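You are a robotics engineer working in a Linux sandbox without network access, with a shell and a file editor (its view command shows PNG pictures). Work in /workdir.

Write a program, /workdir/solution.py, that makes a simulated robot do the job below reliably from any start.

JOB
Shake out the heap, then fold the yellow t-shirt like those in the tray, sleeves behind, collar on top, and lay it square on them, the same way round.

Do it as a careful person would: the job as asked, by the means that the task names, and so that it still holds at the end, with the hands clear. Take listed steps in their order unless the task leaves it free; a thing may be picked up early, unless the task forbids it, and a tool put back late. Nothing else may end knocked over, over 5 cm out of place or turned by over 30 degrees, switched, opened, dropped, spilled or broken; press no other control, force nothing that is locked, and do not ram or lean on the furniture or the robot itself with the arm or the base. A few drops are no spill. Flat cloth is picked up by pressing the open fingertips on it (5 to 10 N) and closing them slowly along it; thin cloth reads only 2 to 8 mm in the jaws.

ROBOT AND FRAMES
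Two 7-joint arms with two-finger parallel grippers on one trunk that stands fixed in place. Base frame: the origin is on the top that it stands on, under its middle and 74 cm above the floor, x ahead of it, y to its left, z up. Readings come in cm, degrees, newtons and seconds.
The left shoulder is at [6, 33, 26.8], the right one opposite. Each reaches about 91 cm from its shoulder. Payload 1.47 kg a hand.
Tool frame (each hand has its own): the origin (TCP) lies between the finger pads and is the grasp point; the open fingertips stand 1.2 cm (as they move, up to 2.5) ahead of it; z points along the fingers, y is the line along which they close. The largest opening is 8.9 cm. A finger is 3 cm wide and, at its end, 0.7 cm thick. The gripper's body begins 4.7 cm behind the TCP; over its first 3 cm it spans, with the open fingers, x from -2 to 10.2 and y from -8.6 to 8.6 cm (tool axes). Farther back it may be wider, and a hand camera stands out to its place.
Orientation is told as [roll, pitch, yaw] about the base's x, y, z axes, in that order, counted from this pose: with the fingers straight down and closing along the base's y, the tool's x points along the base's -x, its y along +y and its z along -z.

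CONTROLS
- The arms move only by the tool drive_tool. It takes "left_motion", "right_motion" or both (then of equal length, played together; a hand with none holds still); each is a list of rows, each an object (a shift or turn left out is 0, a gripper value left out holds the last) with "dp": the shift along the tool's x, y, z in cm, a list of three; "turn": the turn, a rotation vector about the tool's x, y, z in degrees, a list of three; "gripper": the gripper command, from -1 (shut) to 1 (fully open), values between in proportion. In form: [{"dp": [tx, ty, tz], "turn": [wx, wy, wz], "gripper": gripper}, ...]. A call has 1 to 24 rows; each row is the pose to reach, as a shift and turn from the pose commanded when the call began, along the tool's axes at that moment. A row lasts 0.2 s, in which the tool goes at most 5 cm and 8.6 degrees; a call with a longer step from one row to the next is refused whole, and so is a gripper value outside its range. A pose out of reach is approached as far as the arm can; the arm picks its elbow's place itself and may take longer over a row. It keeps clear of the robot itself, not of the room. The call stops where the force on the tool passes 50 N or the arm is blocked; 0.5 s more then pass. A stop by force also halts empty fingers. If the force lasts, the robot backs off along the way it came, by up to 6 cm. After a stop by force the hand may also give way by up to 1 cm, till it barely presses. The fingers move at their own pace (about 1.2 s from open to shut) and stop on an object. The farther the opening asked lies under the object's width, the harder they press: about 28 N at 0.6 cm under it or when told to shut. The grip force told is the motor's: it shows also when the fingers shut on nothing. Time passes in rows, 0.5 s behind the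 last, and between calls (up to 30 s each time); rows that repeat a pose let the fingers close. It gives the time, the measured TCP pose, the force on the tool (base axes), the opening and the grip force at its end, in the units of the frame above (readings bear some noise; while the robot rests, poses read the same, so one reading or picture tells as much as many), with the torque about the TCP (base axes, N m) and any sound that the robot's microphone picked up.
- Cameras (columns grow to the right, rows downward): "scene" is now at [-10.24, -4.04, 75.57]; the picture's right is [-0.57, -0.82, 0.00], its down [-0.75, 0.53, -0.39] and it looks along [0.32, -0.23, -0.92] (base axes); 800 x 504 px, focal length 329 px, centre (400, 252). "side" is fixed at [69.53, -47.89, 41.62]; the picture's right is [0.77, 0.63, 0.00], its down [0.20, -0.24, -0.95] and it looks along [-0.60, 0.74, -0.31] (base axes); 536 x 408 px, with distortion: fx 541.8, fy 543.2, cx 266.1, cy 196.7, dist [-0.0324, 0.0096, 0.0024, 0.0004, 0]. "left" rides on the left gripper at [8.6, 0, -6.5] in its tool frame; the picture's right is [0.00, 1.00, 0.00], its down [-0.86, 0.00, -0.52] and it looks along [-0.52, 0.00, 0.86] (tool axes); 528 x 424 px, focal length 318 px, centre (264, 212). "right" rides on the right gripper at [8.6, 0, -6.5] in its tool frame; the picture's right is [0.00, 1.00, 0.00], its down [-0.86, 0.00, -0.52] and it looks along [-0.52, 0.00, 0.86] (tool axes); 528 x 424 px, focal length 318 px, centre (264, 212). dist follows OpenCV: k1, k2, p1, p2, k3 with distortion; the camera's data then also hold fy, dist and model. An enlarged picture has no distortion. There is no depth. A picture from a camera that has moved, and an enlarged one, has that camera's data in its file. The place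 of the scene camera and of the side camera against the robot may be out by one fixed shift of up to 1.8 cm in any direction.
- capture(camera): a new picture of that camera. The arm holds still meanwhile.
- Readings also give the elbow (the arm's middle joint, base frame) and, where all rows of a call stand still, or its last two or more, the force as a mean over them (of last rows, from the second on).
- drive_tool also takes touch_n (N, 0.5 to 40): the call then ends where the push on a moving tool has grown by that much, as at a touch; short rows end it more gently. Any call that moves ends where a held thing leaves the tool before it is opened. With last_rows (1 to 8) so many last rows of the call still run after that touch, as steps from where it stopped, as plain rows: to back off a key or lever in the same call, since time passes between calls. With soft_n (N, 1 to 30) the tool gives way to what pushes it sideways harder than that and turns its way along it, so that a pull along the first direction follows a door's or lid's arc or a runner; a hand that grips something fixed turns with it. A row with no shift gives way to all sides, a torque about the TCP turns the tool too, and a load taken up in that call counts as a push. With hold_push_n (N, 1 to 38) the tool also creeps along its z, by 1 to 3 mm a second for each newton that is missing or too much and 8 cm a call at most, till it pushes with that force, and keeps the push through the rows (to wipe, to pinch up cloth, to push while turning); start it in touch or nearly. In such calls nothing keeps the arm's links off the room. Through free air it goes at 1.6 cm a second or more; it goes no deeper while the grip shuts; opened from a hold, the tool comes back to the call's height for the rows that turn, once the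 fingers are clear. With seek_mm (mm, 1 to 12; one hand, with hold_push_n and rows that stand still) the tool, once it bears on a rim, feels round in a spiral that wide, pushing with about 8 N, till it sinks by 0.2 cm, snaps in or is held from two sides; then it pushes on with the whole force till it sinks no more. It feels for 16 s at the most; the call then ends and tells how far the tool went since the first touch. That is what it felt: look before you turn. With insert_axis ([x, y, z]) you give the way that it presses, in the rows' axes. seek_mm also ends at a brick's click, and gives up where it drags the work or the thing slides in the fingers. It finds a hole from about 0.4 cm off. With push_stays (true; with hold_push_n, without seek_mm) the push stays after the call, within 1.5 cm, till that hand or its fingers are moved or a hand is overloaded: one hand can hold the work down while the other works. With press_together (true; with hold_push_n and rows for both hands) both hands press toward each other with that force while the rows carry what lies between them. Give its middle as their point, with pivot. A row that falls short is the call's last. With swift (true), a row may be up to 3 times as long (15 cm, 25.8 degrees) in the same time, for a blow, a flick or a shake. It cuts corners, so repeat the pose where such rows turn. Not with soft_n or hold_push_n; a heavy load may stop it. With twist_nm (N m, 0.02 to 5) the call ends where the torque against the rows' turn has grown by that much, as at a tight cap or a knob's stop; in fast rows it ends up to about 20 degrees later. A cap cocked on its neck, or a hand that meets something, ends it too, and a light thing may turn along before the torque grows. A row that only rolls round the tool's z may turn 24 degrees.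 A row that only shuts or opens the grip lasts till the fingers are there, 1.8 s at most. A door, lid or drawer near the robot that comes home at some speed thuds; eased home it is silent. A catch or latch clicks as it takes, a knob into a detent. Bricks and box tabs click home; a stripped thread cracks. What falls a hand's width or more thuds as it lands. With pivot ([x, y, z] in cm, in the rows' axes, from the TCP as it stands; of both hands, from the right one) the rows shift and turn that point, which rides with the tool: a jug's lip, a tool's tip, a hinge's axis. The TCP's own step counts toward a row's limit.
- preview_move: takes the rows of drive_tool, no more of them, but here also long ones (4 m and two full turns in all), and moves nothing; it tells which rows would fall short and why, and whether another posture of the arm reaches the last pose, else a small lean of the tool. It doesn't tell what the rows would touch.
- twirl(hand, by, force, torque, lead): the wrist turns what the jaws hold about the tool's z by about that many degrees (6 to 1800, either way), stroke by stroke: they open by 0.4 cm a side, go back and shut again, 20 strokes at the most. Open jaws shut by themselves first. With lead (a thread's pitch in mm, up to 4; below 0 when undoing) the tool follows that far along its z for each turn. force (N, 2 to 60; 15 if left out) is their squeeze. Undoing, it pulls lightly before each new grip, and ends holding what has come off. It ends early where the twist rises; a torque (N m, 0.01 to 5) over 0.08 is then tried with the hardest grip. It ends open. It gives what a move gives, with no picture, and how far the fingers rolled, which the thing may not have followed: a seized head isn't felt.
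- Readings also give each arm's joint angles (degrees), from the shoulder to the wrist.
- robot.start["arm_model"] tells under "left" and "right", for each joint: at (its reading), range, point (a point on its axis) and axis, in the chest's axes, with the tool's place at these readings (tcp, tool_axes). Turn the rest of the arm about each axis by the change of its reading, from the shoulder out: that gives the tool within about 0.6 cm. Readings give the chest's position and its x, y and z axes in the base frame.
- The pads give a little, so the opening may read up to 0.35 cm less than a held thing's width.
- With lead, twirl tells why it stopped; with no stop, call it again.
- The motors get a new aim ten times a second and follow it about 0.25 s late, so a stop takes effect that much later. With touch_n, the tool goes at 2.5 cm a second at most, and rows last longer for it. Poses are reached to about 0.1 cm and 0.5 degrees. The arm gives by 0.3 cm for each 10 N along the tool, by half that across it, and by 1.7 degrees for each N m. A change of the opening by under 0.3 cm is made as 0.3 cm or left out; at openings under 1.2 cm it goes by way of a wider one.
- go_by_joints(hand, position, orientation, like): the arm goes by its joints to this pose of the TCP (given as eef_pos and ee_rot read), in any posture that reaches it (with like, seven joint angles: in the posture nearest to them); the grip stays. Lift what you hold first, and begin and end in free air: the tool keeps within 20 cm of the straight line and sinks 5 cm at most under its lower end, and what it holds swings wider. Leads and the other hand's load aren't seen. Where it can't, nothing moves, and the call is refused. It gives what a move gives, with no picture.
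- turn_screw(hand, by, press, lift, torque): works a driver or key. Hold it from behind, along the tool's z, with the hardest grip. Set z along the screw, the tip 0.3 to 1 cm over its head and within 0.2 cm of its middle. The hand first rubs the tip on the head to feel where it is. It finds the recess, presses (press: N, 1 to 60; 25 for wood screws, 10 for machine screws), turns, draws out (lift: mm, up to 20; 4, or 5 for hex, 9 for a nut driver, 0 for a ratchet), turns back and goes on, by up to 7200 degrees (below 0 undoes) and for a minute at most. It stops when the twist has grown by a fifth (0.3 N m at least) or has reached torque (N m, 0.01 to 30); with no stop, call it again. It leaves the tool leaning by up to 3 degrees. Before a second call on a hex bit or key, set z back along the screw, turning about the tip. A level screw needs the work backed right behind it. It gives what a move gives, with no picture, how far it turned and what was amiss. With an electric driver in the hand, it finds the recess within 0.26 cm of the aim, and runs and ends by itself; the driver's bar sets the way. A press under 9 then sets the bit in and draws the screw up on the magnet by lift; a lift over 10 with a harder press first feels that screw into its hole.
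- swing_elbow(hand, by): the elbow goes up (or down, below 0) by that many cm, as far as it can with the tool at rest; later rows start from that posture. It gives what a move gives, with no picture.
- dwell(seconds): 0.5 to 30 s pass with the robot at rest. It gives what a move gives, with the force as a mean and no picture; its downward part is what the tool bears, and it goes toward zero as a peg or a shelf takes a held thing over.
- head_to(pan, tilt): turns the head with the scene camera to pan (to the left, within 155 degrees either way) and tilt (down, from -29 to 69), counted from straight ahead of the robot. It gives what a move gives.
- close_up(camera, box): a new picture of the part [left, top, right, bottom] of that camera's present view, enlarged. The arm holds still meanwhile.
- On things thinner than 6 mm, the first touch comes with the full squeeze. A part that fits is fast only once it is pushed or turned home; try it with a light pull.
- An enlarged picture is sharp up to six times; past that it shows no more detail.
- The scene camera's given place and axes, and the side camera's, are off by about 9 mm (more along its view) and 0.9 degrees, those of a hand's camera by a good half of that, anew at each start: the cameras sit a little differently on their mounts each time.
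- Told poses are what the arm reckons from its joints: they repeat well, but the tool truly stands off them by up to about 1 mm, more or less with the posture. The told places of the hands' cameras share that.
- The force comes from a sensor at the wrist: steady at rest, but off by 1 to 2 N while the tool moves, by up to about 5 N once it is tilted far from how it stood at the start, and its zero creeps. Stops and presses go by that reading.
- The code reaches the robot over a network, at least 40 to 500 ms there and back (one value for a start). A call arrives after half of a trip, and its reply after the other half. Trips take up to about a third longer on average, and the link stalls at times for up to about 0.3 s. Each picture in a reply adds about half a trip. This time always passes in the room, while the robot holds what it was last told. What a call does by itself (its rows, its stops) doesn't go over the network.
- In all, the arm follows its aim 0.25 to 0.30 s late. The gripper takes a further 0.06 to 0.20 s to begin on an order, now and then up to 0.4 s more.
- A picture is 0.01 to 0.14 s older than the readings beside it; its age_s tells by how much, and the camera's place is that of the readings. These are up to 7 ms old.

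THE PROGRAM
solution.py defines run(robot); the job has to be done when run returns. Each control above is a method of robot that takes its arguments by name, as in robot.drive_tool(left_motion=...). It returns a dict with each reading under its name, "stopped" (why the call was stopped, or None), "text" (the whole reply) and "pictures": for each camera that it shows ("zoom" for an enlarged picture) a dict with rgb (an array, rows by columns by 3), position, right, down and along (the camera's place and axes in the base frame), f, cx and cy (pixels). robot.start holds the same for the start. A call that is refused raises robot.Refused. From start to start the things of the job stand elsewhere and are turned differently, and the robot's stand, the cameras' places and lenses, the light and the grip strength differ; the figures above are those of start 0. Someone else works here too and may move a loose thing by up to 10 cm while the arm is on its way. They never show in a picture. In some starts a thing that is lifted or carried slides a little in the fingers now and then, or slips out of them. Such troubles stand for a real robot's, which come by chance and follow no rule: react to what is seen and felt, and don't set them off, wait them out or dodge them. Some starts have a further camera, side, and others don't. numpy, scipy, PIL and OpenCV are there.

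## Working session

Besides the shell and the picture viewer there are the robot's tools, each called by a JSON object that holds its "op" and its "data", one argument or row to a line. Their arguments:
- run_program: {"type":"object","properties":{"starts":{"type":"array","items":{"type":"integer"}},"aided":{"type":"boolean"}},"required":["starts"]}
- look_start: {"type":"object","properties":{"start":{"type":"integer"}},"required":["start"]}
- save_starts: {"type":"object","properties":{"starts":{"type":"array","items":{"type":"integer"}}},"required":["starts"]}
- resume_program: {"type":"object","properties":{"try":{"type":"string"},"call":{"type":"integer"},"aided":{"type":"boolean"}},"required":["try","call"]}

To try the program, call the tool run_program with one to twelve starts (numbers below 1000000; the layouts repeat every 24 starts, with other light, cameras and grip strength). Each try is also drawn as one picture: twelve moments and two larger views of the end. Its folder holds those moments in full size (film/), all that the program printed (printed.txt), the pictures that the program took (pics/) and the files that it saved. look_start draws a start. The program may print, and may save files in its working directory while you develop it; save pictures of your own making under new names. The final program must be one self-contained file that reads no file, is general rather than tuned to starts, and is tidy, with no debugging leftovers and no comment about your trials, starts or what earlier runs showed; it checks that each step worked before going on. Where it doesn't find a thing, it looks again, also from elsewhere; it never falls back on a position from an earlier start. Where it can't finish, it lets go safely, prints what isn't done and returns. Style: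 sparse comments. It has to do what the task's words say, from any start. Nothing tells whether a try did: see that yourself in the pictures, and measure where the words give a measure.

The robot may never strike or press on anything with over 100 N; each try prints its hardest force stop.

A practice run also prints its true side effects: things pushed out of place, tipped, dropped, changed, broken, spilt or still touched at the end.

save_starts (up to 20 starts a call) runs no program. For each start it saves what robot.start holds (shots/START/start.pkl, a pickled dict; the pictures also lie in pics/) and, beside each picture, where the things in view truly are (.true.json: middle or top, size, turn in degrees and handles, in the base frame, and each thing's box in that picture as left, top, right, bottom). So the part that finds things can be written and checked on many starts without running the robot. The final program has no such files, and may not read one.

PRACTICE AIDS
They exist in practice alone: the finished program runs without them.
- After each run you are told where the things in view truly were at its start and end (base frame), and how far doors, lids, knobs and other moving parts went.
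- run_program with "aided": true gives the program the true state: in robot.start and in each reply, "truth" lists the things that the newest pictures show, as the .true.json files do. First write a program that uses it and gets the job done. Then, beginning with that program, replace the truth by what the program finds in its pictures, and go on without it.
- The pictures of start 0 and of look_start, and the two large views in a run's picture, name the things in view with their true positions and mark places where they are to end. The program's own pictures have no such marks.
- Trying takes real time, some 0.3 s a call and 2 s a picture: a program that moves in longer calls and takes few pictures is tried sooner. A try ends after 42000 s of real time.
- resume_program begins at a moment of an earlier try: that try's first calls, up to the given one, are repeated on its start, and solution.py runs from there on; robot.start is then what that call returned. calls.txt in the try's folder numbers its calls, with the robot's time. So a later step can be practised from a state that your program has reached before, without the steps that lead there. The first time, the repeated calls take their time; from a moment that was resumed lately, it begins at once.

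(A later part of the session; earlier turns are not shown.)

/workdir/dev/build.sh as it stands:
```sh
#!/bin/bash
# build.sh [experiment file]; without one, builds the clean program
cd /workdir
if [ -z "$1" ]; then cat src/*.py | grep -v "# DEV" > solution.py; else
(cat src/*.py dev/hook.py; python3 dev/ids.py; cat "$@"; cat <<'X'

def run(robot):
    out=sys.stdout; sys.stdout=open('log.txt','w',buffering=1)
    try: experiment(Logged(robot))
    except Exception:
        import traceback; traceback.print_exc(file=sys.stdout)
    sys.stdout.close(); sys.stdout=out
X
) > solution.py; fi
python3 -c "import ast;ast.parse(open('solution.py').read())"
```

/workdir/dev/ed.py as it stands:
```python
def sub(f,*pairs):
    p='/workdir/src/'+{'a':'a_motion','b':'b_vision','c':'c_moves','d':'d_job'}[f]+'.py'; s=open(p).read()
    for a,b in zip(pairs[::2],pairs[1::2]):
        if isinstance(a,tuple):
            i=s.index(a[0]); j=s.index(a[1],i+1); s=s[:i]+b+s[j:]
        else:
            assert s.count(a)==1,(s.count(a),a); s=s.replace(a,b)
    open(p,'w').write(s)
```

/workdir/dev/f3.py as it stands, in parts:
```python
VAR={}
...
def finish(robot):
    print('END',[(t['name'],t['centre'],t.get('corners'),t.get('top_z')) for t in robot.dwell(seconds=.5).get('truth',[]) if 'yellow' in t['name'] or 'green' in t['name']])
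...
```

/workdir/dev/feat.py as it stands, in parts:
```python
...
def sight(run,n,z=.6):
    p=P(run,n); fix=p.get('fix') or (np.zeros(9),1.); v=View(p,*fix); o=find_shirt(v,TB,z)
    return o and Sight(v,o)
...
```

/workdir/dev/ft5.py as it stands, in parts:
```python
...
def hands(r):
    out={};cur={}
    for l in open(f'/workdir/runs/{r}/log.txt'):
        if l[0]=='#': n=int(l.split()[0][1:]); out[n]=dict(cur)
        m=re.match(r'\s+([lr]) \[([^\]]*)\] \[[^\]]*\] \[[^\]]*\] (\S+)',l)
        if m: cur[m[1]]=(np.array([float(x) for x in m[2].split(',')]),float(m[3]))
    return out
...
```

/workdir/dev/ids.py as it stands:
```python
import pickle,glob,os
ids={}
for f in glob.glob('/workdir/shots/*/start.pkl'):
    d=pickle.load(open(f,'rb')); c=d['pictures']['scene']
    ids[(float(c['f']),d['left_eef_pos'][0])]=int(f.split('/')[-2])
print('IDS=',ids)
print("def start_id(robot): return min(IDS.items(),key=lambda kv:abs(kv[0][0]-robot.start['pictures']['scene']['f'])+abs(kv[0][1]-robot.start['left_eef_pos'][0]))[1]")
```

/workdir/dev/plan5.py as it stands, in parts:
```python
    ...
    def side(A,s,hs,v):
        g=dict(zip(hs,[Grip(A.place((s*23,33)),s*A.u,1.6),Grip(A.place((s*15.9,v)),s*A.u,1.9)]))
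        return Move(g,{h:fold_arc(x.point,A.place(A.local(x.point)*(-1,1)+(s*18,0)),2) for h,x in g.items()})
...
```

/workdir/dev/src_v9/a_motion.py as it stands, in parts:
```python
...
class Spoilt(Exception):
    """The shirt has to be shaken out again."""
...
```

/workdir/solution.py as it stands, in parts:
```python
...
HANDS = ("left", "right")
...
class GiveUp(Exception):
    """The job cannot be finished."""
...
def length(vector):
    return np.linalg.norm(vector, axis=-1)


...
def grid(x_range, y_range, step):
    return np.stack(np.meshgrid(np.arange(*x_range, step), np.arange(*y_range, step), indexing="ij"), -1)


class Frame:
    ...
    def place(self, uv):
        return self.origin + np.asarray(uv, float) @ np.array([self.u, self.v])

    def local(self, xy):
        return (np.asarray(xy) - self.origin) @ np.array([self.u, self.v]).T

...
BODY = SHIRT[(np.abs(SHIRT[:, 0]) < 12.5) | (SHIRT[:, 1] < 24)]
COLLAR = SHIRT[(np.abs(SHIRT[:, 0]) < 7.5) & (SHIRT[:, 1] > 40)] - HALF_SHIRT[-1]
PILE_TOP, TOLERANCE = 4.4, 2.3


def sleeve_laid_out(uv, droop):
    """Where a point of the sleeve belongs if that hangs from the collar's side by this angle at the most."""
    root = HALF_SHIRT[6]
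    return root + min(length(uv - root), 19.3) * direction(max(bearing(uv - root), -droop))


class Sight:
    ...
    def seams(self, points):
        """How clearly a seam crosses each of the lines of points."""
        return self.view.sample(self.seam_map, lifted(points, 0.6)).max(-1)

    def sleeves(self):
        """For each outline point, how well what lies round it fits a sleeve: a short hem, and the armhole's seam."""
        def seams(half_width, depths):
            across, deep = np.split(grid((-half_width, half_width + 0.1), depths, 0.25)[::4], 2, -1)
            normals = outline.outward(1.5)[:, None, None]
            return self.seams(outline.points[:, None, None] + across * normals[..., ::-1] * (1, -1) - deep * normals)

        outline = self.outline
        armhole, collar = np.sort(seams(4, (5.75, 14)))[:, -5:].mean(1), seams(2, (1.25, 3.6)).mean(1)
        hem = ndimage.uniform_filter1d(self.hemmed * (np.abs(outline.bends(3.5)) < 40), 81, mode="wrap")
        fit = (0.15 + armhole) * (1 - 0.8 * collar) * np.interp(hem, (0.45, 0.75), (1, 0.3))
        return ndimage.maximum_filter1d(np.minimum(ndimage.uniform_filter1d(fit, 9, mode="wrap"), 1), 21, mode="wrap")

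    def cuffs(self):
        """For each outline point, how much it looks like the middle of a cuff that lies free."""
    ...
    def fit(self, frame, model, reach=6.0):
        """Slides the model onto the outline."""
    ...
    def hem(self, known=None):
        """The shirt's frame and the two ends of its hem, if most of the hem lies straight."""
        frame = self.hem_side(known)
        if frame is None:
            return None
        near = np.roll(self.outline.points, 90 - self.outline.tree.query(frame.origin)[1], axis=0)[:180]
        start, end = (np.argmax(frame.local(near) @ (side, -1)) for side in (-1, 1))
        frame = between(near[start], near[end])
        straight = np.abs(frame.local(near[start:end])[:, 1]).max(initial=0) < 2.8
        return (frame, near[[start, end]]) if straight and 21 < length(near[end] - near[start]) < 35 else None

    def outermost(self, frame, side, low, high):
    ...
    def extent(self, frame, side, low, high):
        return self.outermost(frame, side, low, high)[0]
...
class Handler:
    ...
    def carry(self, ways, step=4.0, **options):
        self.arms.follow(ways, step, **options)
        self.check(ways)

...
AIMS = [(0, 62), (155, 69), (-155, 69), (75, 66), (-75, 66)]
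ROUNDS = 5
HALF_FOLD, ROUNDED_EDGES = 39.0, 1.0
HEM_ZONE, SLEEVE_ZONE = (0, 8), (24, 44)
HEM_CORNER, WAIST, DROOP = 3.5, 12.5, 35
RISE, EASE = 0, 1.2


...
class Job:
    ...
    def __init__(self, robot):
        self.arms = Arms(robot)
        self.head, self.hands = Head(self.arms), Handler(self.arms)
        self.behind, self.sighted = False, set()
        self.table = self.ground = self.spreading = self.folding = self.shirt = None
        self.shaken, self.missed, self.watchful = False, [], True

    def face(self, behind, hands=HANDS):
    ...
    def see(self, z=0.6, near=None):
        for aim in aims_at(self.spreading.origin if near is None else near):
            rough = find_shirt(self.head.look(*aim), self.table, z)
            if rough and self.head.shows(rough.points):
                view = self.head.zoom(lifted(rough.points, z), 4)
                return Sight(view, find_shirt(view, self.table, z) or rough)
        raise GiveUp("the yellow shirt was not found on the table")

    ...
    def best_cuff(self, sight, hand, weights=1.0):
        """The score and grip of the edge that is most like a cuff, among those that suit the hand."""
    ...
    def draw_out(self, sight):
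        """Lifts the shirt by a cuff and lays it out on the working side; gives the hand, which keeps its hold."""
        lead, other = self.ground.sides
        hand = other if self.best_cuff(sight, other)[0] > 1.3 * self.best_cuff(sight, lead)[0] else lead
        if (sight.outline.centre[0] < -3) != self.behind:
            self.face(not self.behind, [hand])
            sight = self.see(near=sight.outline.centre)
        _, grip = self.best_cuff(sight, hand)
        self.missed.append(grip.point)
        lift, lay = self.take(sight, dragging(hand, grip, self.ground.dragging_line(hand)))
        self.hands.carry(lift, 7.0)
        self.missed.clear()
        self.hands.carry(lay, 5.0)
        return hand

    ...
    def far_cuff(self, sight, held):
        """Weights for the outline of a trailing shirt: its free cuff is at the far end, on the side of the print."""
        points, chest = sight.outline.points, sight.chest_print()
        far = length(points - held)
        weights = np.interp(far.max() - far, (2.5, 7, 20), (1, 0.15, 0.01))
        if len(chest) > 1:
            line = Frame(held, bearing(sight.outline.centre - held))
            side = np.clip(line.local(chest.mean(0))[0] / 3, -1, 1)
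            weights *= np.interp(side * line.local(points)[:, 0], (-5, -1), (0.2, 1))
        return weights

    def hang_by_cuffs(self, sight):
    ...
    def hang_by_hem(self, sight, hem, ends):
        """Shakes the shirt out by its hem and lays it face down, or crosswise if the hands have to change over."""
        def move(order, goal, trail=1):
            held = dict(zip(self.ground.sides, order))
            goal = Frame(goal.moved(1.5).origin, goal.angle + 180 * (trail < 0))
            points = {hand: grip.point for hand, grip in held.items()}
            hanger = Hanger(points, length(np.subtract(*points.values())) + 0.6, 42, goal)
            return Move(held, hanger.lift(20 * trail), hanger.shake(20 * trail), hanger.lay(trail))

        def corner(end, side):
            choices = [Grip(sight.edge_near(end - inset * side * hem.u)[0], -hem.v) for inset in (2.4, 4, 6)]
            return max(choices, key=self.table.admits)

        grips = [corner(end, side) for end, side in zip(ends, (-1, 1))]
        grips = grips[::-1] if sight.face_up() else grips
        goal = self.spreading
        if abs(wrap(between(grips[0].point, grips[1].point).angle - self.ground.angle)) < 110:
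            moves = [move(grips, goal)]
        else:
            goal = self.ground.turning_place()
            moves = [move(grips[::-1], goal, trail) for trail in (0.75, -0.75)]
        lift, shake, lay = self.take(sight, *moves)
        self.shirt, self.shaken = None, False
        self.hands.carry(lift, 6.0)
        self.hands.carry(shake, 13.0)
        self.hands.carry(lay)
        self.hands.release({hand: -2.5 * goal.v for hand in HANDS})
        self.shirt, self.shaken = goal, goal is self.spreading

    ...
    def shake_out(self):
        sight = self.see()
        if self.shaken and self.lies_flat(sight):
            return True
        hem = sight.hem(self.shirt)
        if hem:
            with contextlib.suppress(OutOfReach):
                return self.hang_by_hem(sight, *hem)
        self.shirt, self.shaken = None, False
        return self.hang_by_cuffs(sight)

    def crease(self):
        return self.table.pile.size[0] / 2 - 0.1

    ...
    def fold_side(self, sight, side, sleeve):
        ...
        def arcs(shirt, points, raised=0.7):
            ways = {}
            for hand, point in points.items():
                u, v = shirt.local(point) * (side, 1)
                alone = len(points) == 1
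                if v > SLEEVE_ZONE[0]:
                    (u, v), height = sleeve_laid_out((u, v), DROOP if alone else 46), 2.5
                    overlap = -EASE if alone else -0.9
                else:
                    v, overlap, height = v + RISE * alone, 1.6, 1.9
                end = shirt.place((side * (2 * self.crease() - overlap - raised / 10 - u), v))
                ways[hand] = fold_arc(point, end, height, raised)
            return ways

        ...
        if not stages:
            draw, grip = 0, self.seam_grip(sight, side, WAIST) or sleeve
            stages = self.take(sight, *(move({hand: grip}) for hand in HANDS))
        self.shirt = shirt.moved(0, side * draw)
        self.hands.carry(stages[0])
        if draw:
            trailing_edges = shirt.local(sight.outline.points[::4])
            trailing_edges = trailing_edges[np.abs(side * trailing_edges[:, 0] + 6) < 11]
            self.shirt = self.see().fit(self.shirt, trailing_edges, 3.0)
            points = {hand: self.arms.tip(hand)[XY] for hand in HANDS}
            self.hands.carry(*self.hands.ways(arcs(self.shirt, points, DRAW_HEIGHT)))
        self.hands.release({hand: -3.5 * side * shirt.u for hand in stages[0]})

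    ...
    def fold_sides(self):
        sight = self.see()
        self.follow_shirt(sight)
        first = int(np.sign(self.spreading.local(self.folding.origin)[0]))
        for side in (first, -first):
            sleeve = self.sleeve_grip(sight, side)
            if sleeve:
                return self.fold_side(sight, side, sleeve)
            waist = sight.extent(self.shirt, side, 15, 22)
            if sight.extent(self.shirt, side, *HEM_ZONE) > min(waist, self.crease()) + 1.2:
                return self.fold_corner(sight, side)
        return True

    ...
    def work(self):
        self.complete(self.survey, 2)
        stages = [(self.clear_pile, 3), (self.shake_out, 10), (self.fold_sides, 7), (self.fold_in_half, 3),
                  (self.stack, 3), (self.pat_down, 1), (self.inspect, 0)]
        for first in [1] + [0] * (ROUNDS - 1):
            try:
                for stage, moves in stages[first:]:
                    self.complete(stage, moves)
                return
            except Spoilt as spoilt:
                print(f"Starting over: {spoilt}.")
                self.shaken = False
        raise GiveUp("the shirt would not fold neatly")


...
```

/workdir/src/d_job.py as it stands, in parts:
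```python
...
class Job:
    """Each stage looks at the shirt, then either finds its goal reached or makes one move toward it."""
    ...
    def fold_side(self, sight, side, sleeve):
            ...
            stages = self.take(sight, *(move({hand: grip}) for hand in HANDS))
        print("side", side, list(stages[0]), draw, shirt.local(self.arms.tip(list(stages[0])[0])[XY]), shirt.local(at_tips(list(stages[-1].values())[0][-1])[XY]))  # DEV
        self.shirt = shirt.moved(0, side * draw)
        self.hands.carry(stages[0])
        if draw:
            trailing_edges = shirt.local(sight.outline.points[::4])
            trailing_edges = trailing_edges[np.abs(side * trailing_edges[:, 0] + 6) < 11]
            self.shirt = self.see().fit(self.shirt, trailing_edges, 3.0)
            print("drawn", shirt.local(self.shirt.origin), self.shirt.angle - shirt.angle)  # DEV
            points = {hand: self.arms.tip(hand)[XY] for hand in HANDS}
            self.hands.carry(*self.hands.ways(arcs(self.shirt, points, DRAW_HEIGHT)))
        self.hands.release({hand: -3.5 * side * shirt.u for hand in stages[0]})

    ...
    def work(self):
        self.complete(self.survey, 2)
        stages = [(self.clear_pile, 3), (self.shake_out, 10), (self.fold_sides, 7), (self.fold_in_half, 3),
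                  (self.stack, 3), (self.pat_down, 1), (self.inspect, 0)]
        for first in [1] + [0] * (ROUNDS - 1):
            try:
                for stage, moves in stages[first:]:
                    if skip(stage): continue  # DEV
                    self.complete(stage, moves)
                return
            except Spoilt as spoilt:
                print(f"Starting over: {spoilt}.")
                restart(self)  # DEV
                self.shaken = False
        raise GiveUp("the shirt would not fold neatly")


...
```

View /workdir/view/a.jpg

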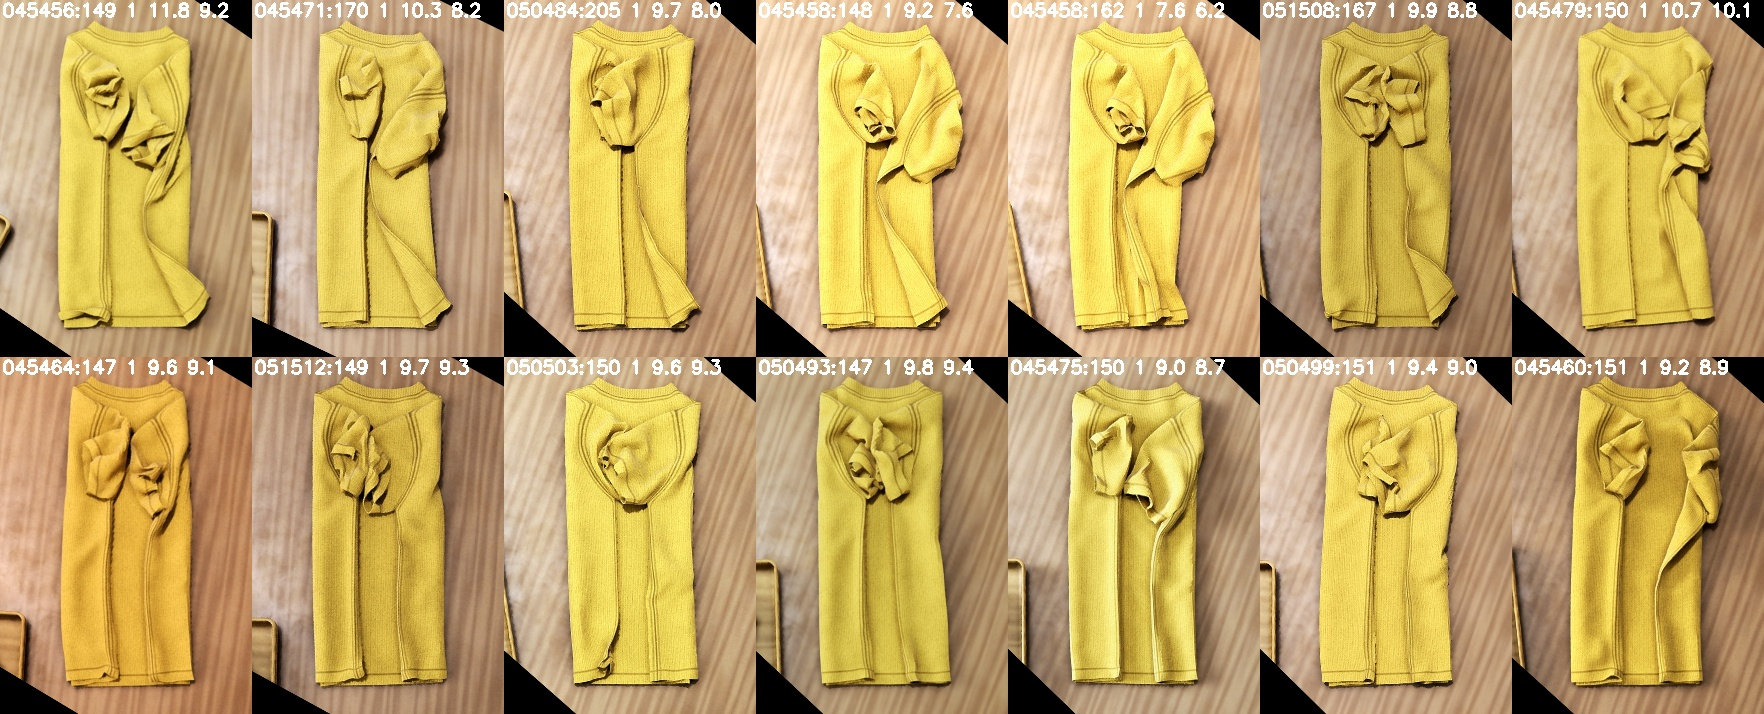

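```bash
cd /workdir; cat > /tmp/e.py <<'EOF'
exec(open('dev/ed.py').read())
sub('b',
'''        """For each outline point, how well what lies round it fits a sleeve: a short hem, and the armhole's seam."""
''','''        """For each outline point, how well the cloth there fits a sleeve: a short hem, the armhole's seam behind."""
''',
'''        outline = self.outline
        armhole, collar''','''        outline = self.outline
        if length(outline.points - outline.centre).max() < HEAP_RADIUS:
            return 1.0
        armhole, collar''',
'''PILE_TOP, TOLERANCE = 4.4, 2.3
''','''PILE_TOP, TOLERANCE = 4.4, 2.3
HEAP_RADIUS = 15
''',
'''        """The shirt's frame and the two ends of its hem, if most of the hem lies straight."""
''','''        """The shirt's frame and the two ends of its hem, if that lies straight and no side seam lies on top."""
''',
'''        return (frame, near[[start, end]]) if straight and 21 < length(near[end] - near[start]) < 35 else None
''','''        half = length(near[end] - near[start]) / 2
        if not (straight and 10.5 < half < 17.5):
            return None
        turned = self.seams(frame.place(grid((5 - half, half - 5), (3, 10), 0.25)).swapaxes(0, 1)).mean() > 0.7
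        return None if turned else (frame, near[[start, end]])
''')
sub('d',
'''ROUNDS = 5
''','''ROUNDS, HEM_HANGS = 5, 5
''',
'''HEM_CORNER, WAIST, DROOP = 3.5, 12.5, 35
RISE, EASE = 0, 1.2
''','''HEM_CORNER, WAIST = 3.5, 12.5
''',
'''        self.shaken, self.missed, self.watchful = False, [], True
''','''        self.shaken, self.hem_hangs, self.missed, self.watchful = False, 0, [], True
''',
'''        hand = other if self.best_cuff(sight, other)[0] > 1.3 * self.best_cuff(sight, lead)[0] else lead
''','''        scores = {hand: self.best_cuff(sight, hand, sight.sleeves())[0] for hand in HANDS}
        hand = other if scores[other] > 1.3 * scores[lead] else lead
''',
'''        _, grip = self.best_cuff(sight, hand)
''','''        _, grip = self.best_cuff(sight, hand, sight.sleeves())
''',
'''        """Weights for the outline of a trailing shirt: its free cuff is at the far end, on the side of the print."""
''','''        """Weights for a trailing shirt: unless it is plain to see, its cuff is at the far end, on the print's side."""
''',
'''(-5, -1), (0.2, 1))
        return weights
''','''(-5, -1), (0.2, 1))
        return np.maximum(weights, (sight.cuffs() * sight.sleeves() > 0.85) & (far > 22))
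''',
'''        self.shirt, self.shaken = None, False
        self.hands.carry(lift, 6.0)
''','''        self.shirt, self.shaken, self.hem_hangs = None, False, self.hem_hangs + 1
        self.hands.carry(lift, 6.0)
''',
'''        if hem:
            with contextlib.suppress(OutOfReach):
                return self.hang_by_hem(sight, *hem)
        self.shirt, self.shaken = None, False
''','''        if hem and self.hem_hangs < HEM_HANGS:
            with contextlib.suppress(OutOfReach):
                return self.hang_by_hem(sight, *hem)
        self.shirt, self.shaken, self.hem_hangs = None, False, 0
''',
('''                alone = len(points) == 1
''','''                end = shirt.place('''),
'''                droop, slack, rise = (35, 1.2, 1.5) if len(points) == 1 else (46, 0.9, 0)
                if v > SLEEVE_ZONE[0]:
                    (u, v), overlap, height = sleeve_laid_out((u, v), droop), -slack, 2.5
                else:
                    v, overlap, height = v + rise, 1.6, 1.9
''',
'''            self.shirt = self.see().fit(self.shirt, trailing_edges, 3.0)
''','''            seen = self.see().fit(self.shirt, trailing_edges, 3.0)
            if length(seen.place(BODY) - self.shirt.place(BODY)).max() < 5:
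                self.shirt = seen
''',
'''shirt.local(self.shirt.origin), self.shirt.angle - shirt.angle)''','''shirt.local(seen.origin), seen.angle - shirt.angle, seen is self.shirt)''',
('''            waist = sight.extent(self.shirt, side, 15, 22)
''','''                return self.fold_corner'''),
'''            corner, flank = (sight.extent(self.shirt, side, *zone) - self.crease() for zone in (HEM_ZONE, (8, 11)))
            if corner > np.clip(flank + 0.8, -0.5, 1.2):
''',
'''                self.shaken = False
        raise GiveUp("the shirt would''','''                self.shaken, self.hem_hangs = False, 0
        raise GiveUp("the shirt would''')
EOF
python3 /tmp/e.py; dev/build.sh; awk 'length>120' solution.py; grep -h "^drawn" runs/0{43,45,50,51}*/log.txt | awk '{gsub(/[\[\]]/," "); print $2,$3,$4}' | sort -n | awk '{printf "%s %s %.0f | ",$1,$2,$3}'; echo; grep -h "^side" runs/0{50,51}*/log.txt | grep "'left', 'right'\|'right', 'left'" | awk '{print $5}' | cut -c1-4 | sort -n | tr '\n' ' '; echo; for f in runs/0{43,45,50,51}*/log.txt; do awk '/Starting over/{exit} /^hem \[/{n++} END{printf "%d ",n}' $f; done
```

```text
-23.9 0.1 -0 | -10.7 0.1 -3 | -10.4 0.1 -3 | -10.3 0.1 -4 | -10.3 0.2 -2 | -10.3 0.4 -4 | -10.1 0.3 -2 | -10.1 1.2 -2 | -10. -0. -2 | -10. 0.4 -1 | -10. 1. -2 | -9.9 -0.1 -3 | -9.9 -0.1 -4 | -9.8 0.5 -2 | -9.8 0.6 -2 | -9.8 0.6 -2 | -9.8 0.7 -1 | -9.8 0.9 -1 | -9.7 0.4 -2 | -9.7 0.4 -2 | -9.7 0.9 -2 | -9.7 1.5 -0 | -9.6 0.2 -5 | -9.6 0.5 -4 | -9.6 0.6 -2 | -9.6 0.9 -1 | -9.5 0.1 -2 | -9.5 0.3 -3 | -9.5 0.7 -1 | -9.5 0.8 -2 | -9.4 0.1 -3 | -9.4 0.2 -1 | -9.4 0.5 -1 | -9.4 0.8 -1 | -9.4 1.5 -0 | -9.3 0.2 -3 | -9.3 0.8 -1 | -9.2 0.1 -1 | -9.2 0.6 -1 | -9.2 1. -1 | -9.1 -0.5 -4 | -9.1 0.2 -2 | -9. 0.4 -1 | -9. 0.7 -2 | -8.9 -0.5 -2 | -8.9 0.4 -2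 | -8.9 0.9 -0 | -8.7 0.6 -1 | -8.6 0.8 -1 | -7.7 0.3 -2 | 9.6 0.6 6 | 10. 0.1 4 | 10.1 0.6 3 | 10.5 0.8 4 | 
-0.0 0.0 0.0 0.0 7.44 8.45 8.52 8.68 8.72 8.73 8.81 8.82 8.83 8.92 8.92 8.93 8.93 9.01 9.02 9.06 9.08 9.09 9.10 9.12 9.12 9.14 9.16 9.21 9.25 9.27 9.31 9.33 9.35 9.58 
1 1 1 1 4 1 1 1 1 1 1 1 1 1 1 1 1 1 1 1 1 1 1 1 1 1 1 1 1 1 1 1 1 1 7 1 1 1 1 1 2 1 1 1 1 1 1 2 
```

```bash
cd /workdir; sed -i 's/self.shirt.place(BODY)).max() < 5:/self.shirt.place(BODY)).max() < 7:/' src/d_job.py; dev/build.sh; python3 dev/mock.py 2>&1| tail -5; cat dev/so.py; ls runs | awk -F'start' '$2%24==22' | tr '\n' ' '; grep -h "^flat\|^hem \|^span\|^cuff\|Trying\|Starting" runs/050_start502/log.txt | cut -c1-160 | head -40
```

```text
edges [ 0.33 -0.24  0.26 -0.29] 0.10854588728686565 [19.41 22.07] 0.9445926225064397
collar 0.0
packet [-28.15 -20.14] 85.89427967437645 [19.41 22.07] 0.9445926225064397 0.23982380139335469
The shirt is folded and lies on the pile.
3.518268585205078
# sights of the shake-out after the nth 'Starting over', with the chosen cuffs
exec(open('/workdir/dev/cl.py').read())
def nums(l): return [float(x) for x in re.findall(r'-?\d+\.?\d*(?:e-?\d+)?',l)]
ims=[];lab=[]
for a in sys.argv[3:]:
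    r,sl=(a.split(':')+['None'])[:2]; on='forced' not in open('/workdir/runs/'+r+'/log.txt').read(); I=[]; st=''
    for l in open('/workdir/runs/'+r+'/log.txt'):
        if l[0]=='#': n=int(l.split()[0][1:])
        if 'forced' in l: on=True
        if l.startswith('STAGE'): st=l.split()[1]; new='*'
        if not on or st not in('shake_out','clear_pile'): continue
        if l.startswith('SEE'):
            s=sight(r,n); I.append([draw(s) if s else bgr(P(r,n)['rgb']),f'{r[9:]} {n}{new}',s]); new=''
        if l.startswith('cuff') and I[-1][2]:
            x=nums(l); I[-1][1]+=' %s%.2f'%(l[5],x[0]); cv2.circle(I[-1][0],tuple(int(q) for q in I[-1][2].view.project(lifted(x[1:3],.6))),14,(0,255,0) if l[5]=='l' else (255,255,0),3)
        if l.startswith('span'): I[-1][1]+=' S%.0f'%nums(l)[0]
    for i,l,_ in I[eval('slice(%s)'%sl)]: ims.append(i); lab.append(l)
mont(ims,'/workdir/view/a.jpg',int(sys.argv[1]),int(sys.argv[2]),lab); print(len(ims))
008_start22 024_start22 027_start22 030_start46 039_start358 048_start430 050_start502 051_start526 hem None False
cuff right 0.9838339022785214 (array([ 69.3, -13.3]), array([0.7, 0.8]))
cuff left 0.24711765017338688 (array([ 50.9, -28.7]), array([-0.3, -1. ]))
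cuff right 0.9838339022785214 (array([ 69.3, -13.3]), array([0.7, 0.8]))
cuff left 0.8742401819851932 (array([33.1, 15.9]), array([-1. , -0.1]))
span 48.320378025236444
cuff left 0.2800624114496905 (array([34.3,  9.3]), array([-1. ,  0.2]))
hem [[40.97214450071654, 36.423938671236286], [33.896625758786506, 5.726867901176441]] True
hem [[45.88636544894666, 1.5652301219006906], [14.915256726564785, 1.4526857784591805]] True
flat [29.4 22.4] -12.99287628940827 0.7652594367356422 3.830184448095152 [21.56537675654364, 14.568194078765863] False
hem [[33.974467130853554, 37.67140231001528], [28.193771684800744, 6.980979627248915]] False
flat [30.6 22.6] -12.710698998116913 0.6919709508117738 3.3400733732775594 [19.76953549974148, 15.0618956875767] False
hem [[34.427281937186955, 37.91887150702931], [28.896205019154202, 6.8643010605722905]] False
flat [29.9 22.4] -14.522323424840247 0.7115432051854688 3.7841174004334874 [21.605050912388066, 12.332623656798026] False
hem [[34.02730463033061, 37.47697853962757], [27.318146504845018, 6.662822648203438]] False
flat [30.4 22.9] -11.648124499993306 0.4367454984335279 2.4150138490678854 [21.056637516966276, 14.399881853204953] False
hem [[34.22323800416602, 37.67163324739941], [28.300797603278536, 7.0922323013491155]] False
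flat [30.  22.9] -12.487634207682222 0.2918218074153812 2.1472293967955074 [21.48280440104046, 15.608535290861104] False
hem [[33.913584206733105, 37.561164209059044], [27.18810473170379, 7.014783486668884]] False
flat [30.5 22.4] -10.267234445423947 0.18270907108758153 0.8534785446139982 [20.934504392201372, 16.53579148332788] False
```

```bash
cd /workdir; python3 dev/so.py 5 380 050_start502:0,10 039_start358:0,10; cp view/a.jpg view/b.jpg;  sed "s/on='forced' not in open('\/workdir\/runs\/'+r+'\/log.txt').read()/on=True/" dev/so.py > dev/so2.py; python3 dev/so2.py 5 380 051_start526:0,10; python3 -c "
import cv2,numpy as np
cv2.imwrite('view/a.jpg',np.vstack([cv2.imread('view/b.jpg'),cv2.imread('view/a.jpg')]))"
```

```text
18
10
```

View /workdir/view/a.jpg

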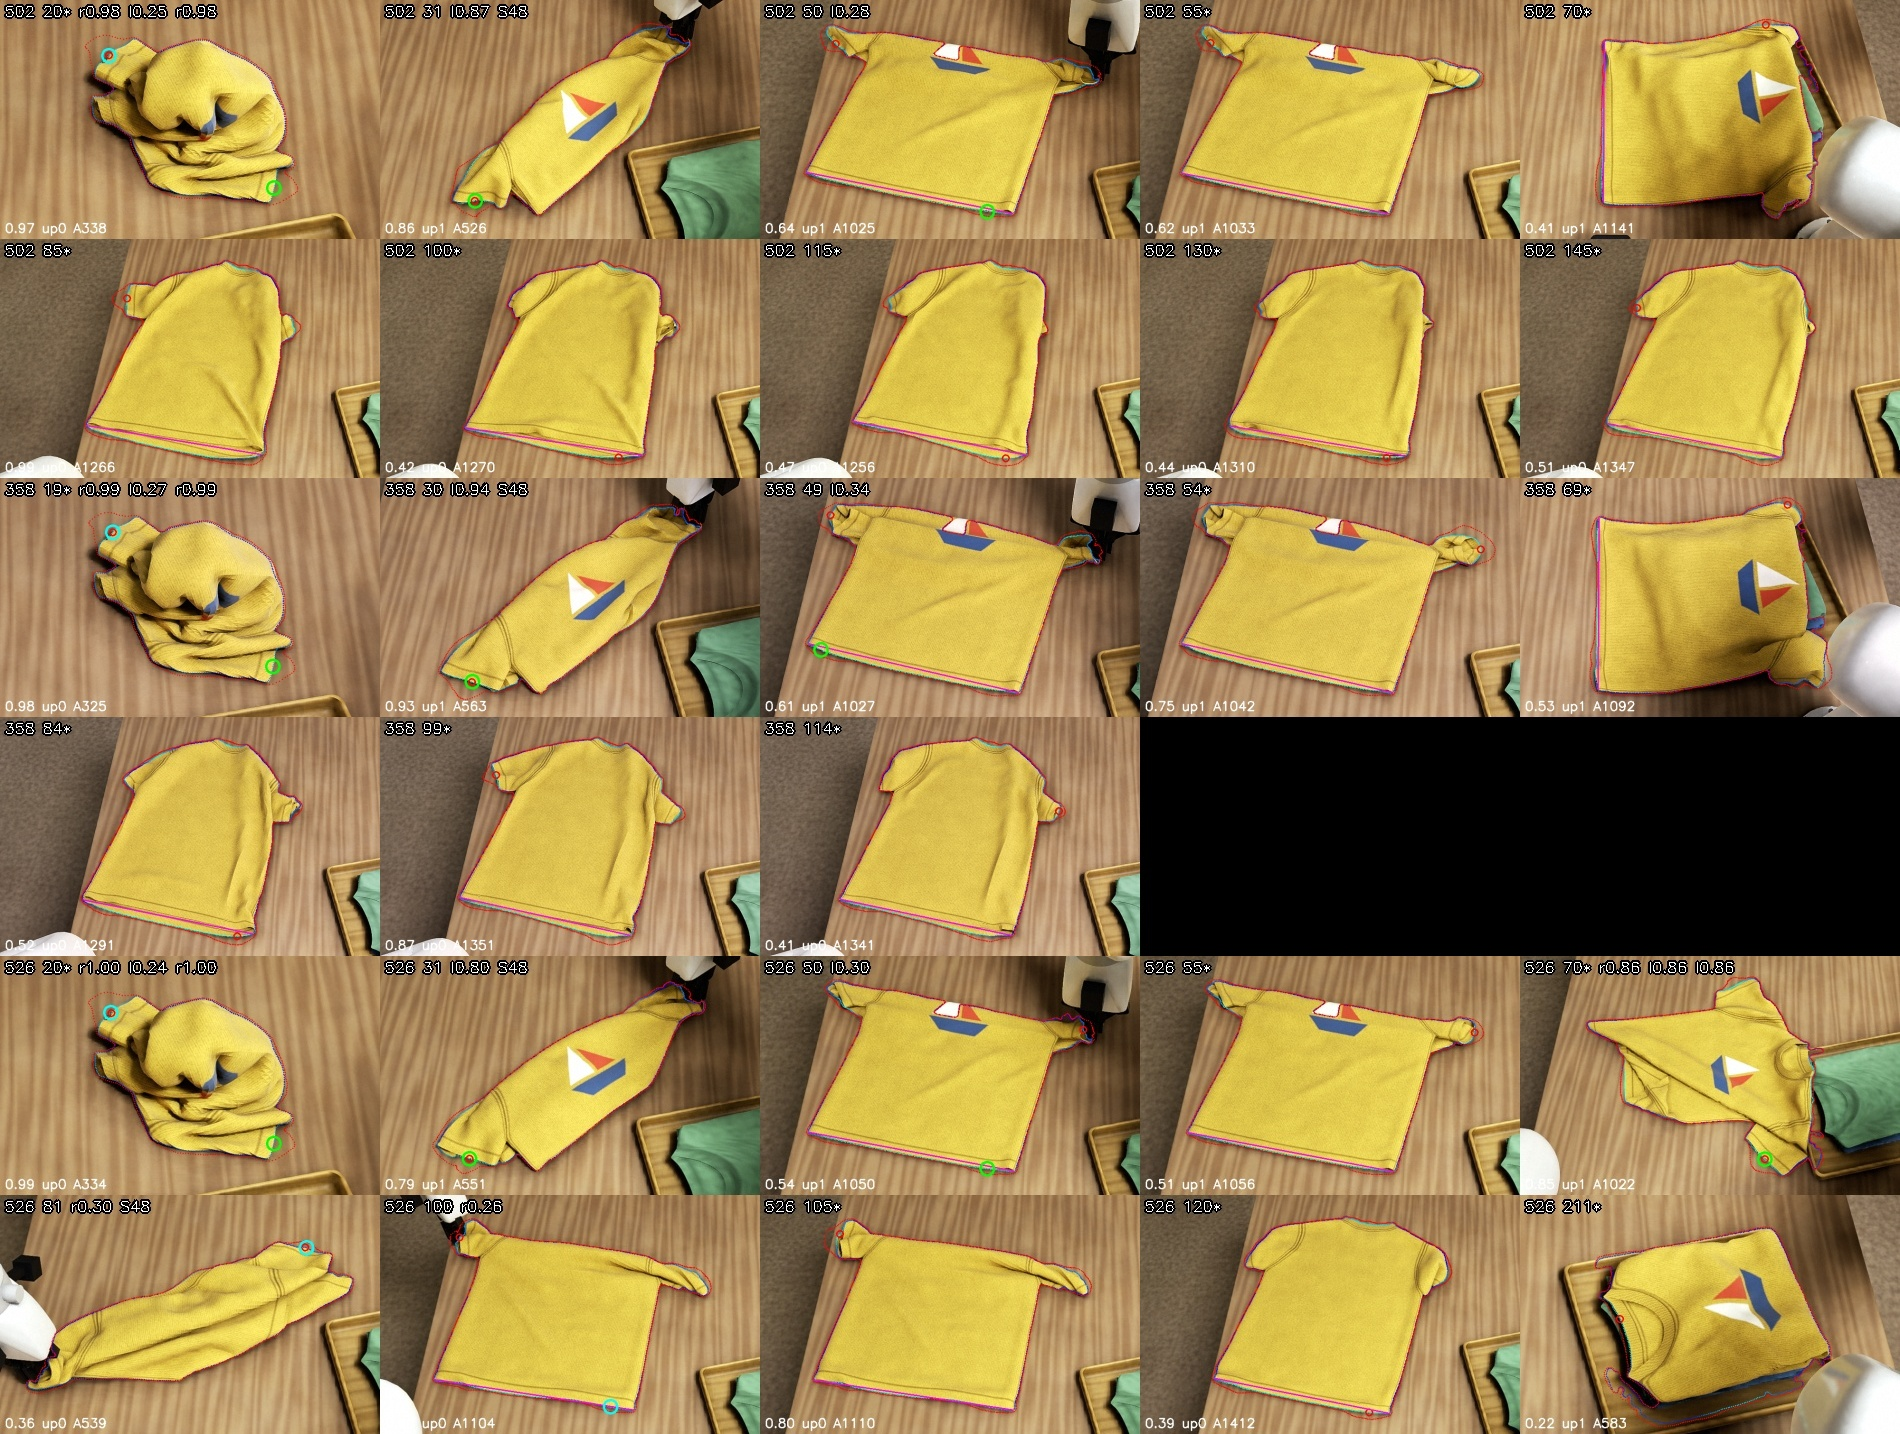

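```bash
cd /workdir; sed -i 's/^ROUNDS, HEM_HANGS = 5, 5/ROUNDS, HEM_HANGS = 5, 3/; s/(self.shake_out, 10)/(self.shake_out, 14)/' src/d_job.py
cat > dev/_v.py <<'EOF'
VAR.update(limit=10500)
_inspect=Job.inspect; COUNT=[0]
def _forced(J):
    COUNT[0]+=1
    try: _inspect(J)
    except Spoilt as e: print('REJECTED',e)
    finish(J.arms.robot)
    if COUNT[0]==1 and J.table.pile.frame.origin[0]<99: raise Spoilt('forced')
    return True
_forced.__name__='inspect'; Job.inspect=_forced
EOF
dev/build.sh; python3 dev/mock.py 2>&1 | tail -2; dev/build.sh dev/f3.py dev/_v.py
```

```text
The shirt is folded and lies on the pile.
3.4018948078155518
```

{"op": "run_program", "data": {
  "starts": [550,574,528,529,531,532,533,535,537,541,545,547],
  "aided": true
}}

```text
start 550: the program ran to its end; ended at 948 s after 538 calls; force stops 0; side effects: none; picture: runs/052_start550/film.png
truly, at the start (base frame, cm): yellow t-shirt middle [59.1, -20.7, 3.2], its own corners (two of the hem, then the upper outer ends) [[59.5, -28.6, 0.1], [58.6, -21.4, 0.1], [68.9, -15.8, 0.1], [51.4, -26.2, 0.1]], the middle of its top edge [61.3, -12.3, 0.5], 20% lying open; folded green t-shirt middle [31.4, -22.1, 3.6], turned 14.0 degrees; folded blue t-shirt middle [30.5, -22.2, 1.5], turned 11.0 degrees; clothes tray middle [31.2, -22.4, 1.3], turned -78.0 degrees
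truly, at the end (base frame, cm): yellow t-shirt middle [53.0, 17.5, 0.4], its own corners (two of the hem, then the upper outer ends) [[27.5, 6.9, 0.6], [34.5, 37.9, 1.4], [65.7, 32.1, 0.1], [58.3, 0.4, 0.1]], the middle of its top edge [72.4, 12.8, 0.2], 95% lying open; folded green t-shirt middle [31.4, -22.1, 3.6], turned 14.0 degrees; folded blue t-shirt middle [30.5, -22.2, 1.5], turned 11.0 degrees; clothes tray middle [31.2, -22.4, 1.3], turned -78.0 degrees

start 574: the program ran to its end; ended at 962 s after 656 calls; force stops 0; side effects: none; picture: runs/052_start574/film.png
truly, at the start (base frame, cm): yellow t-shirt middle [59.1, -20.7, 3.2], its own corners (two of the hem, then the upper outer ends) [[59.5, -28.6, 0.1], [58.6, -21.4, 0.1], [68.9, -15.8, 0.1], [51.4, -26.2, 0.1]], the middle of its top edge [61.3, -12.3, 0.5], 20% lying open; folded green t-shirt middle [31.4, -22.1, 3.6], turned 14.0 degrees; folded blue t-shirt middle [30.5, -22.2, 1.5], turned 11.0 degrees; clothes tray middle [31.2, -22.4, 1.3], turned -78.0 degrees
truly, at the end (base frame, cm): yellow t-shirt middle [57.1, 20.5, 0.7], its own corners (two of the hem, then the upper outer ends) [[52.9, 2.7, 2.3], [48.1, -2.5, 0.2], [40.3, 30.7, 0.1], [57.0, 30.1, 1.7]], the middle of its top edge [58.8, 36.7, 1.5], 62% lying open; folded green t-shirt middle [31.4, -22.1, 3.6], turned 14.0 degrees; folded blue t-shirt middle [30.5, -22.2, 1.5], turned 11.0 degrees; clothes tray middle [31.2, -22.4, 1.3], turned -78.0 degrees

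start 528: the program ran to its end; ended at 726 s after 436 calls; force stops 0; side effects: none; picture: runs/052_start528/film.png
truly, at the start (base frame, cm): yellow t-shirt middle [9.1, -15.7, 3.2], its own corners (two of the hem, then the upper outer ends) [[9.5, -23.6, 0.1], [8.6, -16.4, 0.1], [18.9, -10.8, 0.1], [1.4, -21.2, 0.1]], the middle of its top edge [11.3, -7.3, 0.5], 20% lying open
truly, at the end (base frame, cm): yellow t-shirt middle [-31.5, -21.8, 6.0], its own corners (two of the hem, then the upper outer ends) [[-31.3, -12.8, 5.2], [-25.1, -13.6, 5.4], [-25.7, -20.3, 5.6], [-29.7, -19.8, 5.2]], the middle of its top edge [-29.4, -12.7, 4.8], 25% lying open; folded green t-shirt middle [-31.1, -20.8, 3.6], turned -18.0 degrees; folded blue t-shirt middle [-31.6, -21.0, 1.5], turned -21.0 degrees; clothes tray middle [-31.4, -21.0, 1.3], turned -110.0 degrees

start 529: the program ran to its end; ended at 992 s after 603 calls; force stops 0; side effects: none; picture: runs/052_start529/film.png
truly, at the start (base frame, cm): yellow t-shirt middle [14.1, -15.7, 3.2], its own corners (two of the hem, then the upper outer ends) [[14.5, -23.6, 0.1], [13.6, -16.4, 0.1], [23.9, -10.8, 0.1], [6.4, -21.2, 0.1]], the middle of its top edge [16.3, -7.3, 0.5], 20% lying open
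truly, at the end (base frame, cm): yellow t-shirt middle [-51.6, 12.6, 0.7], its own corners (two of the hem, then the upper outer ends) [[-30.0, -0.8, 0.5], [-36.0, 30.6, 0.5], [-58.2, 34.5, 1.8], [-53.5, -9.9, 0.4]], the middle of its top edge [-52.1, 15.1, 0.2], 66% lying open; folded green t-shirt middle [-21.3, -22.3, 3.6], turned 9.0 degrees; folded blue t-shirt middle [-22.1, -22.3, 1.5], turned 6.0 degrees; clothes tray middle [-21.5, -22.6, 1.3], turned -82.0 degrees

start 531: the program ran to its end; ended at 992 s after 675 calls; force stops 0; side effects: none; picture: runs/052_start531/film.png
truly, at the start (base frame, cm): yellow t-shirt middle [40.7, 9.1, 3.2], its own corners (two of the hem, then the upper outer ends) [[48.6, 9.5, 0.1], [41.4, 8.6, 0.1], [35.8, 18.9, 0.1], [46.2, 1.4, 0.1]], the middle of its top edge [32.3, 11.3, 0.5], 20% lying open; folded green t-shirt middle [45.3, -28.8, 3.6], turned 66.0 degrees; folded blue t-shirt middle [45.5, -29.7, 1.5], turned 63.0 degrees; clothes tray middle [45.4, -29.2, 1.3], turned -25.0 degrees
truly, at the end (base frame, cm): yellow t-shirt middle [50.9, 14.4, 0.5], its own corners (two of the hem, then the upper outer ends) [[33.6, 28.6, 0.2], [34.2, -2.4, 0.8], [53.4, -9.4, 0.6], [55.5, 36.7, 2.1]], the middle of its top edge [45.5, 14.6, 0.6], 65% lying open; folded green t-shirt middle [45.3, -28.8, 3.6], turned 66.0 degrees; folded blue t-shirt middle [45.5, -29.7, 1.5], turned 63.0 degrees; clothes tray middle [45.4, -29.2, 1.3], turned -25.0 degrees

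start 532: the program ran to its end; ended at 597 s after 398 calls; force stops 0; side effects: none; picture: runs/052_start532/film.png
truly, at the start (base frame, cm): yellow t-shirt middle [14.1, -15.7, 3.2], its own corners (two of the hem, then the upper outer ends) [[14.5, -23.6, 0.1], [13.6, -16.4, 0.1], [23.9, -10.8, 0.1], [6.4, -21.2, 0.1]], the middle of its top edge [16.3, -7.3, 0.5], 20% lying open
truly, at the end (base frame, cm): yellow t-shirt middle [-23.2, -18.5, 6.1], its own corners (two of the hem, then the upper outer ends) [[-30.6, -13.3, 5.6], [-24.0, -8.6, 5.5], [-21.7, -12.6, 6.3], [-26.7, -16.2, 5.1]], the middle of its top edge [-28.2, -8.9, 4.8], 26% lying open; folded green t-shirt middle [-23.9, -16.9, 3.6], turned 24.0 degrees; folded blue t-shirt middle [-24.1, -17.2, 1.5], turned 22.0 degrees; clothes tray middle [-24.1, -17.2, 1.3], turned -67.0 degrees

start 533: the program ran to its end; ended at 739 s after 427 calls; force stops 0; side effects: none; picture: runs/052_start533/film.png
truly, at the start (base frame, cm): yellow t-shirt middle [14.1, -15.7, 3.2], its own corners (two of the hem, then the upper outer ends) [[14.5, -23.6, 0.1], [13.6, -16.4, 0.1], [23.9, -10.8, 0.1], [6.4, -21.2, 0.1]], the middle of its top edge [16.3, -7.3, 0.5], 20% lying open
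truly, at the end (base frame, cm): yellow t-shirt middle [-25.2, -25.9, 6.1], its own corners (two of the hem, then the upper outer ends) [[-33.0, -21.7, 5.7], [-20.9, -16.5, 4.9], [-23.1, -19.8, 6.8], [-28.7, -23.7, 5.5]], the middle of its top edge [-25.9, -14.0, 4.8], 27% lying open; folded green t-shirt middle [-25.6, -23.5, 3.6], turned 5.0 degrees; folded blue t-shirt middle [-26.2, -23.4, 1.5], turned 3.0 degrees; clothes tray middle [-25.9, -23.8, 1.3], turned -86.0 degrees

start 535: the program ran to its end; ended at 1073 s after 685 calls; force stops 1, the hardest at 50 N; side effects: none; picture: runs/052_start535/film.png
truly, at the start (base frame, cm): yellow t-shirt middle [14.1, -15.7, 3.2], its own corners (two of the hem, then the upper outer ends) [[14.5, -23.6, 0.1], [13.6, -16.4, 0.1], [23.9, -10.8, 0.1], [6.4, -21.2, 0.1]], the middle of its top edge [16.3, -7.3, 0.5], 20% lying open
truly, at the end (base frame, cm): yellow t-shirt middle [-48.3, 22.6, 0.7], its own corners (two of the hem, then the upper outer ends) [[-55.6, -3.6, 0.3], [-38.0, 13.1, 1.6], [-51.5, 46.6, 0.2], [-31.1, 12.9, 0.5]], the middle of its top edge [-41.3, 37.3, 1.2], 53% lying open; folded green t-shirt middle [-28.8, -21.5, 3.6], turned -3.0 degrees; folded blue t-shirt middle [-28.8, -21.6, 1.5], turned -5.0 degrees; clothes tray middle [-28.5, -21.6, 1.3], turned -97.0 degrees

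start 537: the program ran to its end; ended at 859 s after 594 calls; force stops 0; side effects: none; picture: runs/052_start537/film.png
truly, at the start (base frame, cm): yellow t-shirt middle [50.7, 9.1, 3.2], its own corners (two of the hem, then the upper outer ends) [[58.6, 9.6, 0.1], [51.4, 8.7, 0.1], [45.8, 18.9, 0.1], [56.2, 1.4, 0.1]], the middle of its top edge [42.3, 11.3, 0.5], 20% lying open; folded green t-shirt middle [54.1, -27.3, 3.6], turned 65.0 degrees; folded blue t-shirt middle [54.3, -28.2, 1.5], turned 63.0 degrees; clothes tray middle [54.3, -27.7, 1.3], turned -26.0 degrees
truly, at the end (base frame, cm): yellow t-shirt middle [54.4, -28.1, 5.9], its own corners (two of the hem, then the upper outer ends) [[45.7, -28.1, 5.3], [48.6, -20.9, 5.2], [50.2, -26.4, 5.1], [50.9, -30.5, 5.6]], the middle of its top edge [42.5, -25.4, 4.6], 29% lying open; folded green t-shirt middle [54.2, -27.3, 3.6], turned 65.0 degrees; folded blue t-shirt middle [54.3, -28.2, 1.5], turned 63.0 degrees; clothes tray middle [54.3, -27.7, 1.3], turned -26.0 degrees

start 541: the program ran to its end; ended at 771 s after 544 calls; force stops 0; side effects: none; picture: runs/052_start541/film.png
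truly, at the start (base frame, cm): yellow t-shirt middle [14.1, -15.7, 3.2], its own corners (two of the hem, then the upper outer ends) [[14.5, -23.6, 0.1], [13.6, -16.4, 0.1], [23.9, -10.8, 0.1], [6.4, -21.2, 0.1]], the middle of its top edge [16.3, -7.3, 0.5], 20% lying open
truly, at the end (base frame, cm): yellow t-shirt middle [-24.2, -19.8, 5.9], its own corners (two of the hem, then the upper outer ends) [[-29.4, -14.3, 5.0], [-24.8, -12.9, 5.0], [-20.8, -15.0, 6.0], [-22.8, -15.5, 5.6]], the middle of its top edge [-28.7, -7.8, 4.6], 30% lying open; folded green t-shirt middle [-24.4, -18.6, 3.6], turned 20.0 degrees; folded blue t-shirt middle [-24.9, -18.8, 1.5], turned 18.0 degrees; clothes tray middle [-24.6, -18.9, 1.3], turned -71.0 degrees

start 545: the program ran to its end; ended at 1174 s after 721 calls; force stops 0; side effects: none; picture: runs/052_start545/film.png
truly, at the start (base frame, cm): yellow t-shirt middle [14.1, -15.7, 3.2], its own corners (two of the hem, then the upper outer ends) [[14.5, -23.6, 0.1], [13.6, -16.4, 0.1], [23.9, -10.8, 0.1], [6.4, -21.2, 0.1]], the middle of its top edge [16.3, -7.3, 0.5], 20% lying open
truly, at the end (base frame, cm): yellow t-shirt middle [-54.3, 11.6, 0.8], its own corners (two of the hem, then the upper outer ends) [[-50.3, -5.1, 1.0], [-61.2, -7.8, 1.5], [-73.8, 25.7, 0.9], [-47.3, 14.0, 0.3]], the middle of its top edge [-48.2, 28.4, 2.0], 65% lying open; folded green t-shirt middle [-24.0, -19.7, 3.6], turned 27.0 degrees; folded blue t-shirt middle [-23.9, -20.1, 1.5], turned 25.0 degrees; clothes tray middle [-24.2, -20.1, 1.3], turned -64.0 degrees

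start 547: the program ran to its end; ended at 1092 s after 623 calls; force stops 0; side effects: none; picture: runs/052_start547/film.png
truly, at the start (base frame, cm): yellow t-shirt middle [19.1, -15.7, 3.2], its own corners (two of the hem, then the upper outer ends) [[19.5, -23.6, 0.1], [18.6, -16.4, 0.1], [28.9, -10.8, 0.1], [11.4, -21.2, 0.1]], the middle of its top edge [21.3, -7.3, 0.5], 20% lying open
truly, at the end (base frame, cm): yellow t-shirt middle [-57.5, 13.5, 0.5], its own corners (two of the hem, then the upper outer ends) [[-46.3, 35.5, 0.2], [-35.4, 5.9, 1.3], [-54.9, -12.3, 0.9], [-68.9, 34.7, 0.9]], the middle of its top edge [-53.6, 13.5, 0.6], 69% lying open; folded green t-shirt middle [-22.9, -16.7, 3.6], turned 19.0 degrees; folded blue t-shirt middle [-23.4, -16.9, 1.5], turned 17.0 degrees; clothes tray middle [-23.1, -17.1, 1.3], turned -72.0 degrees
```

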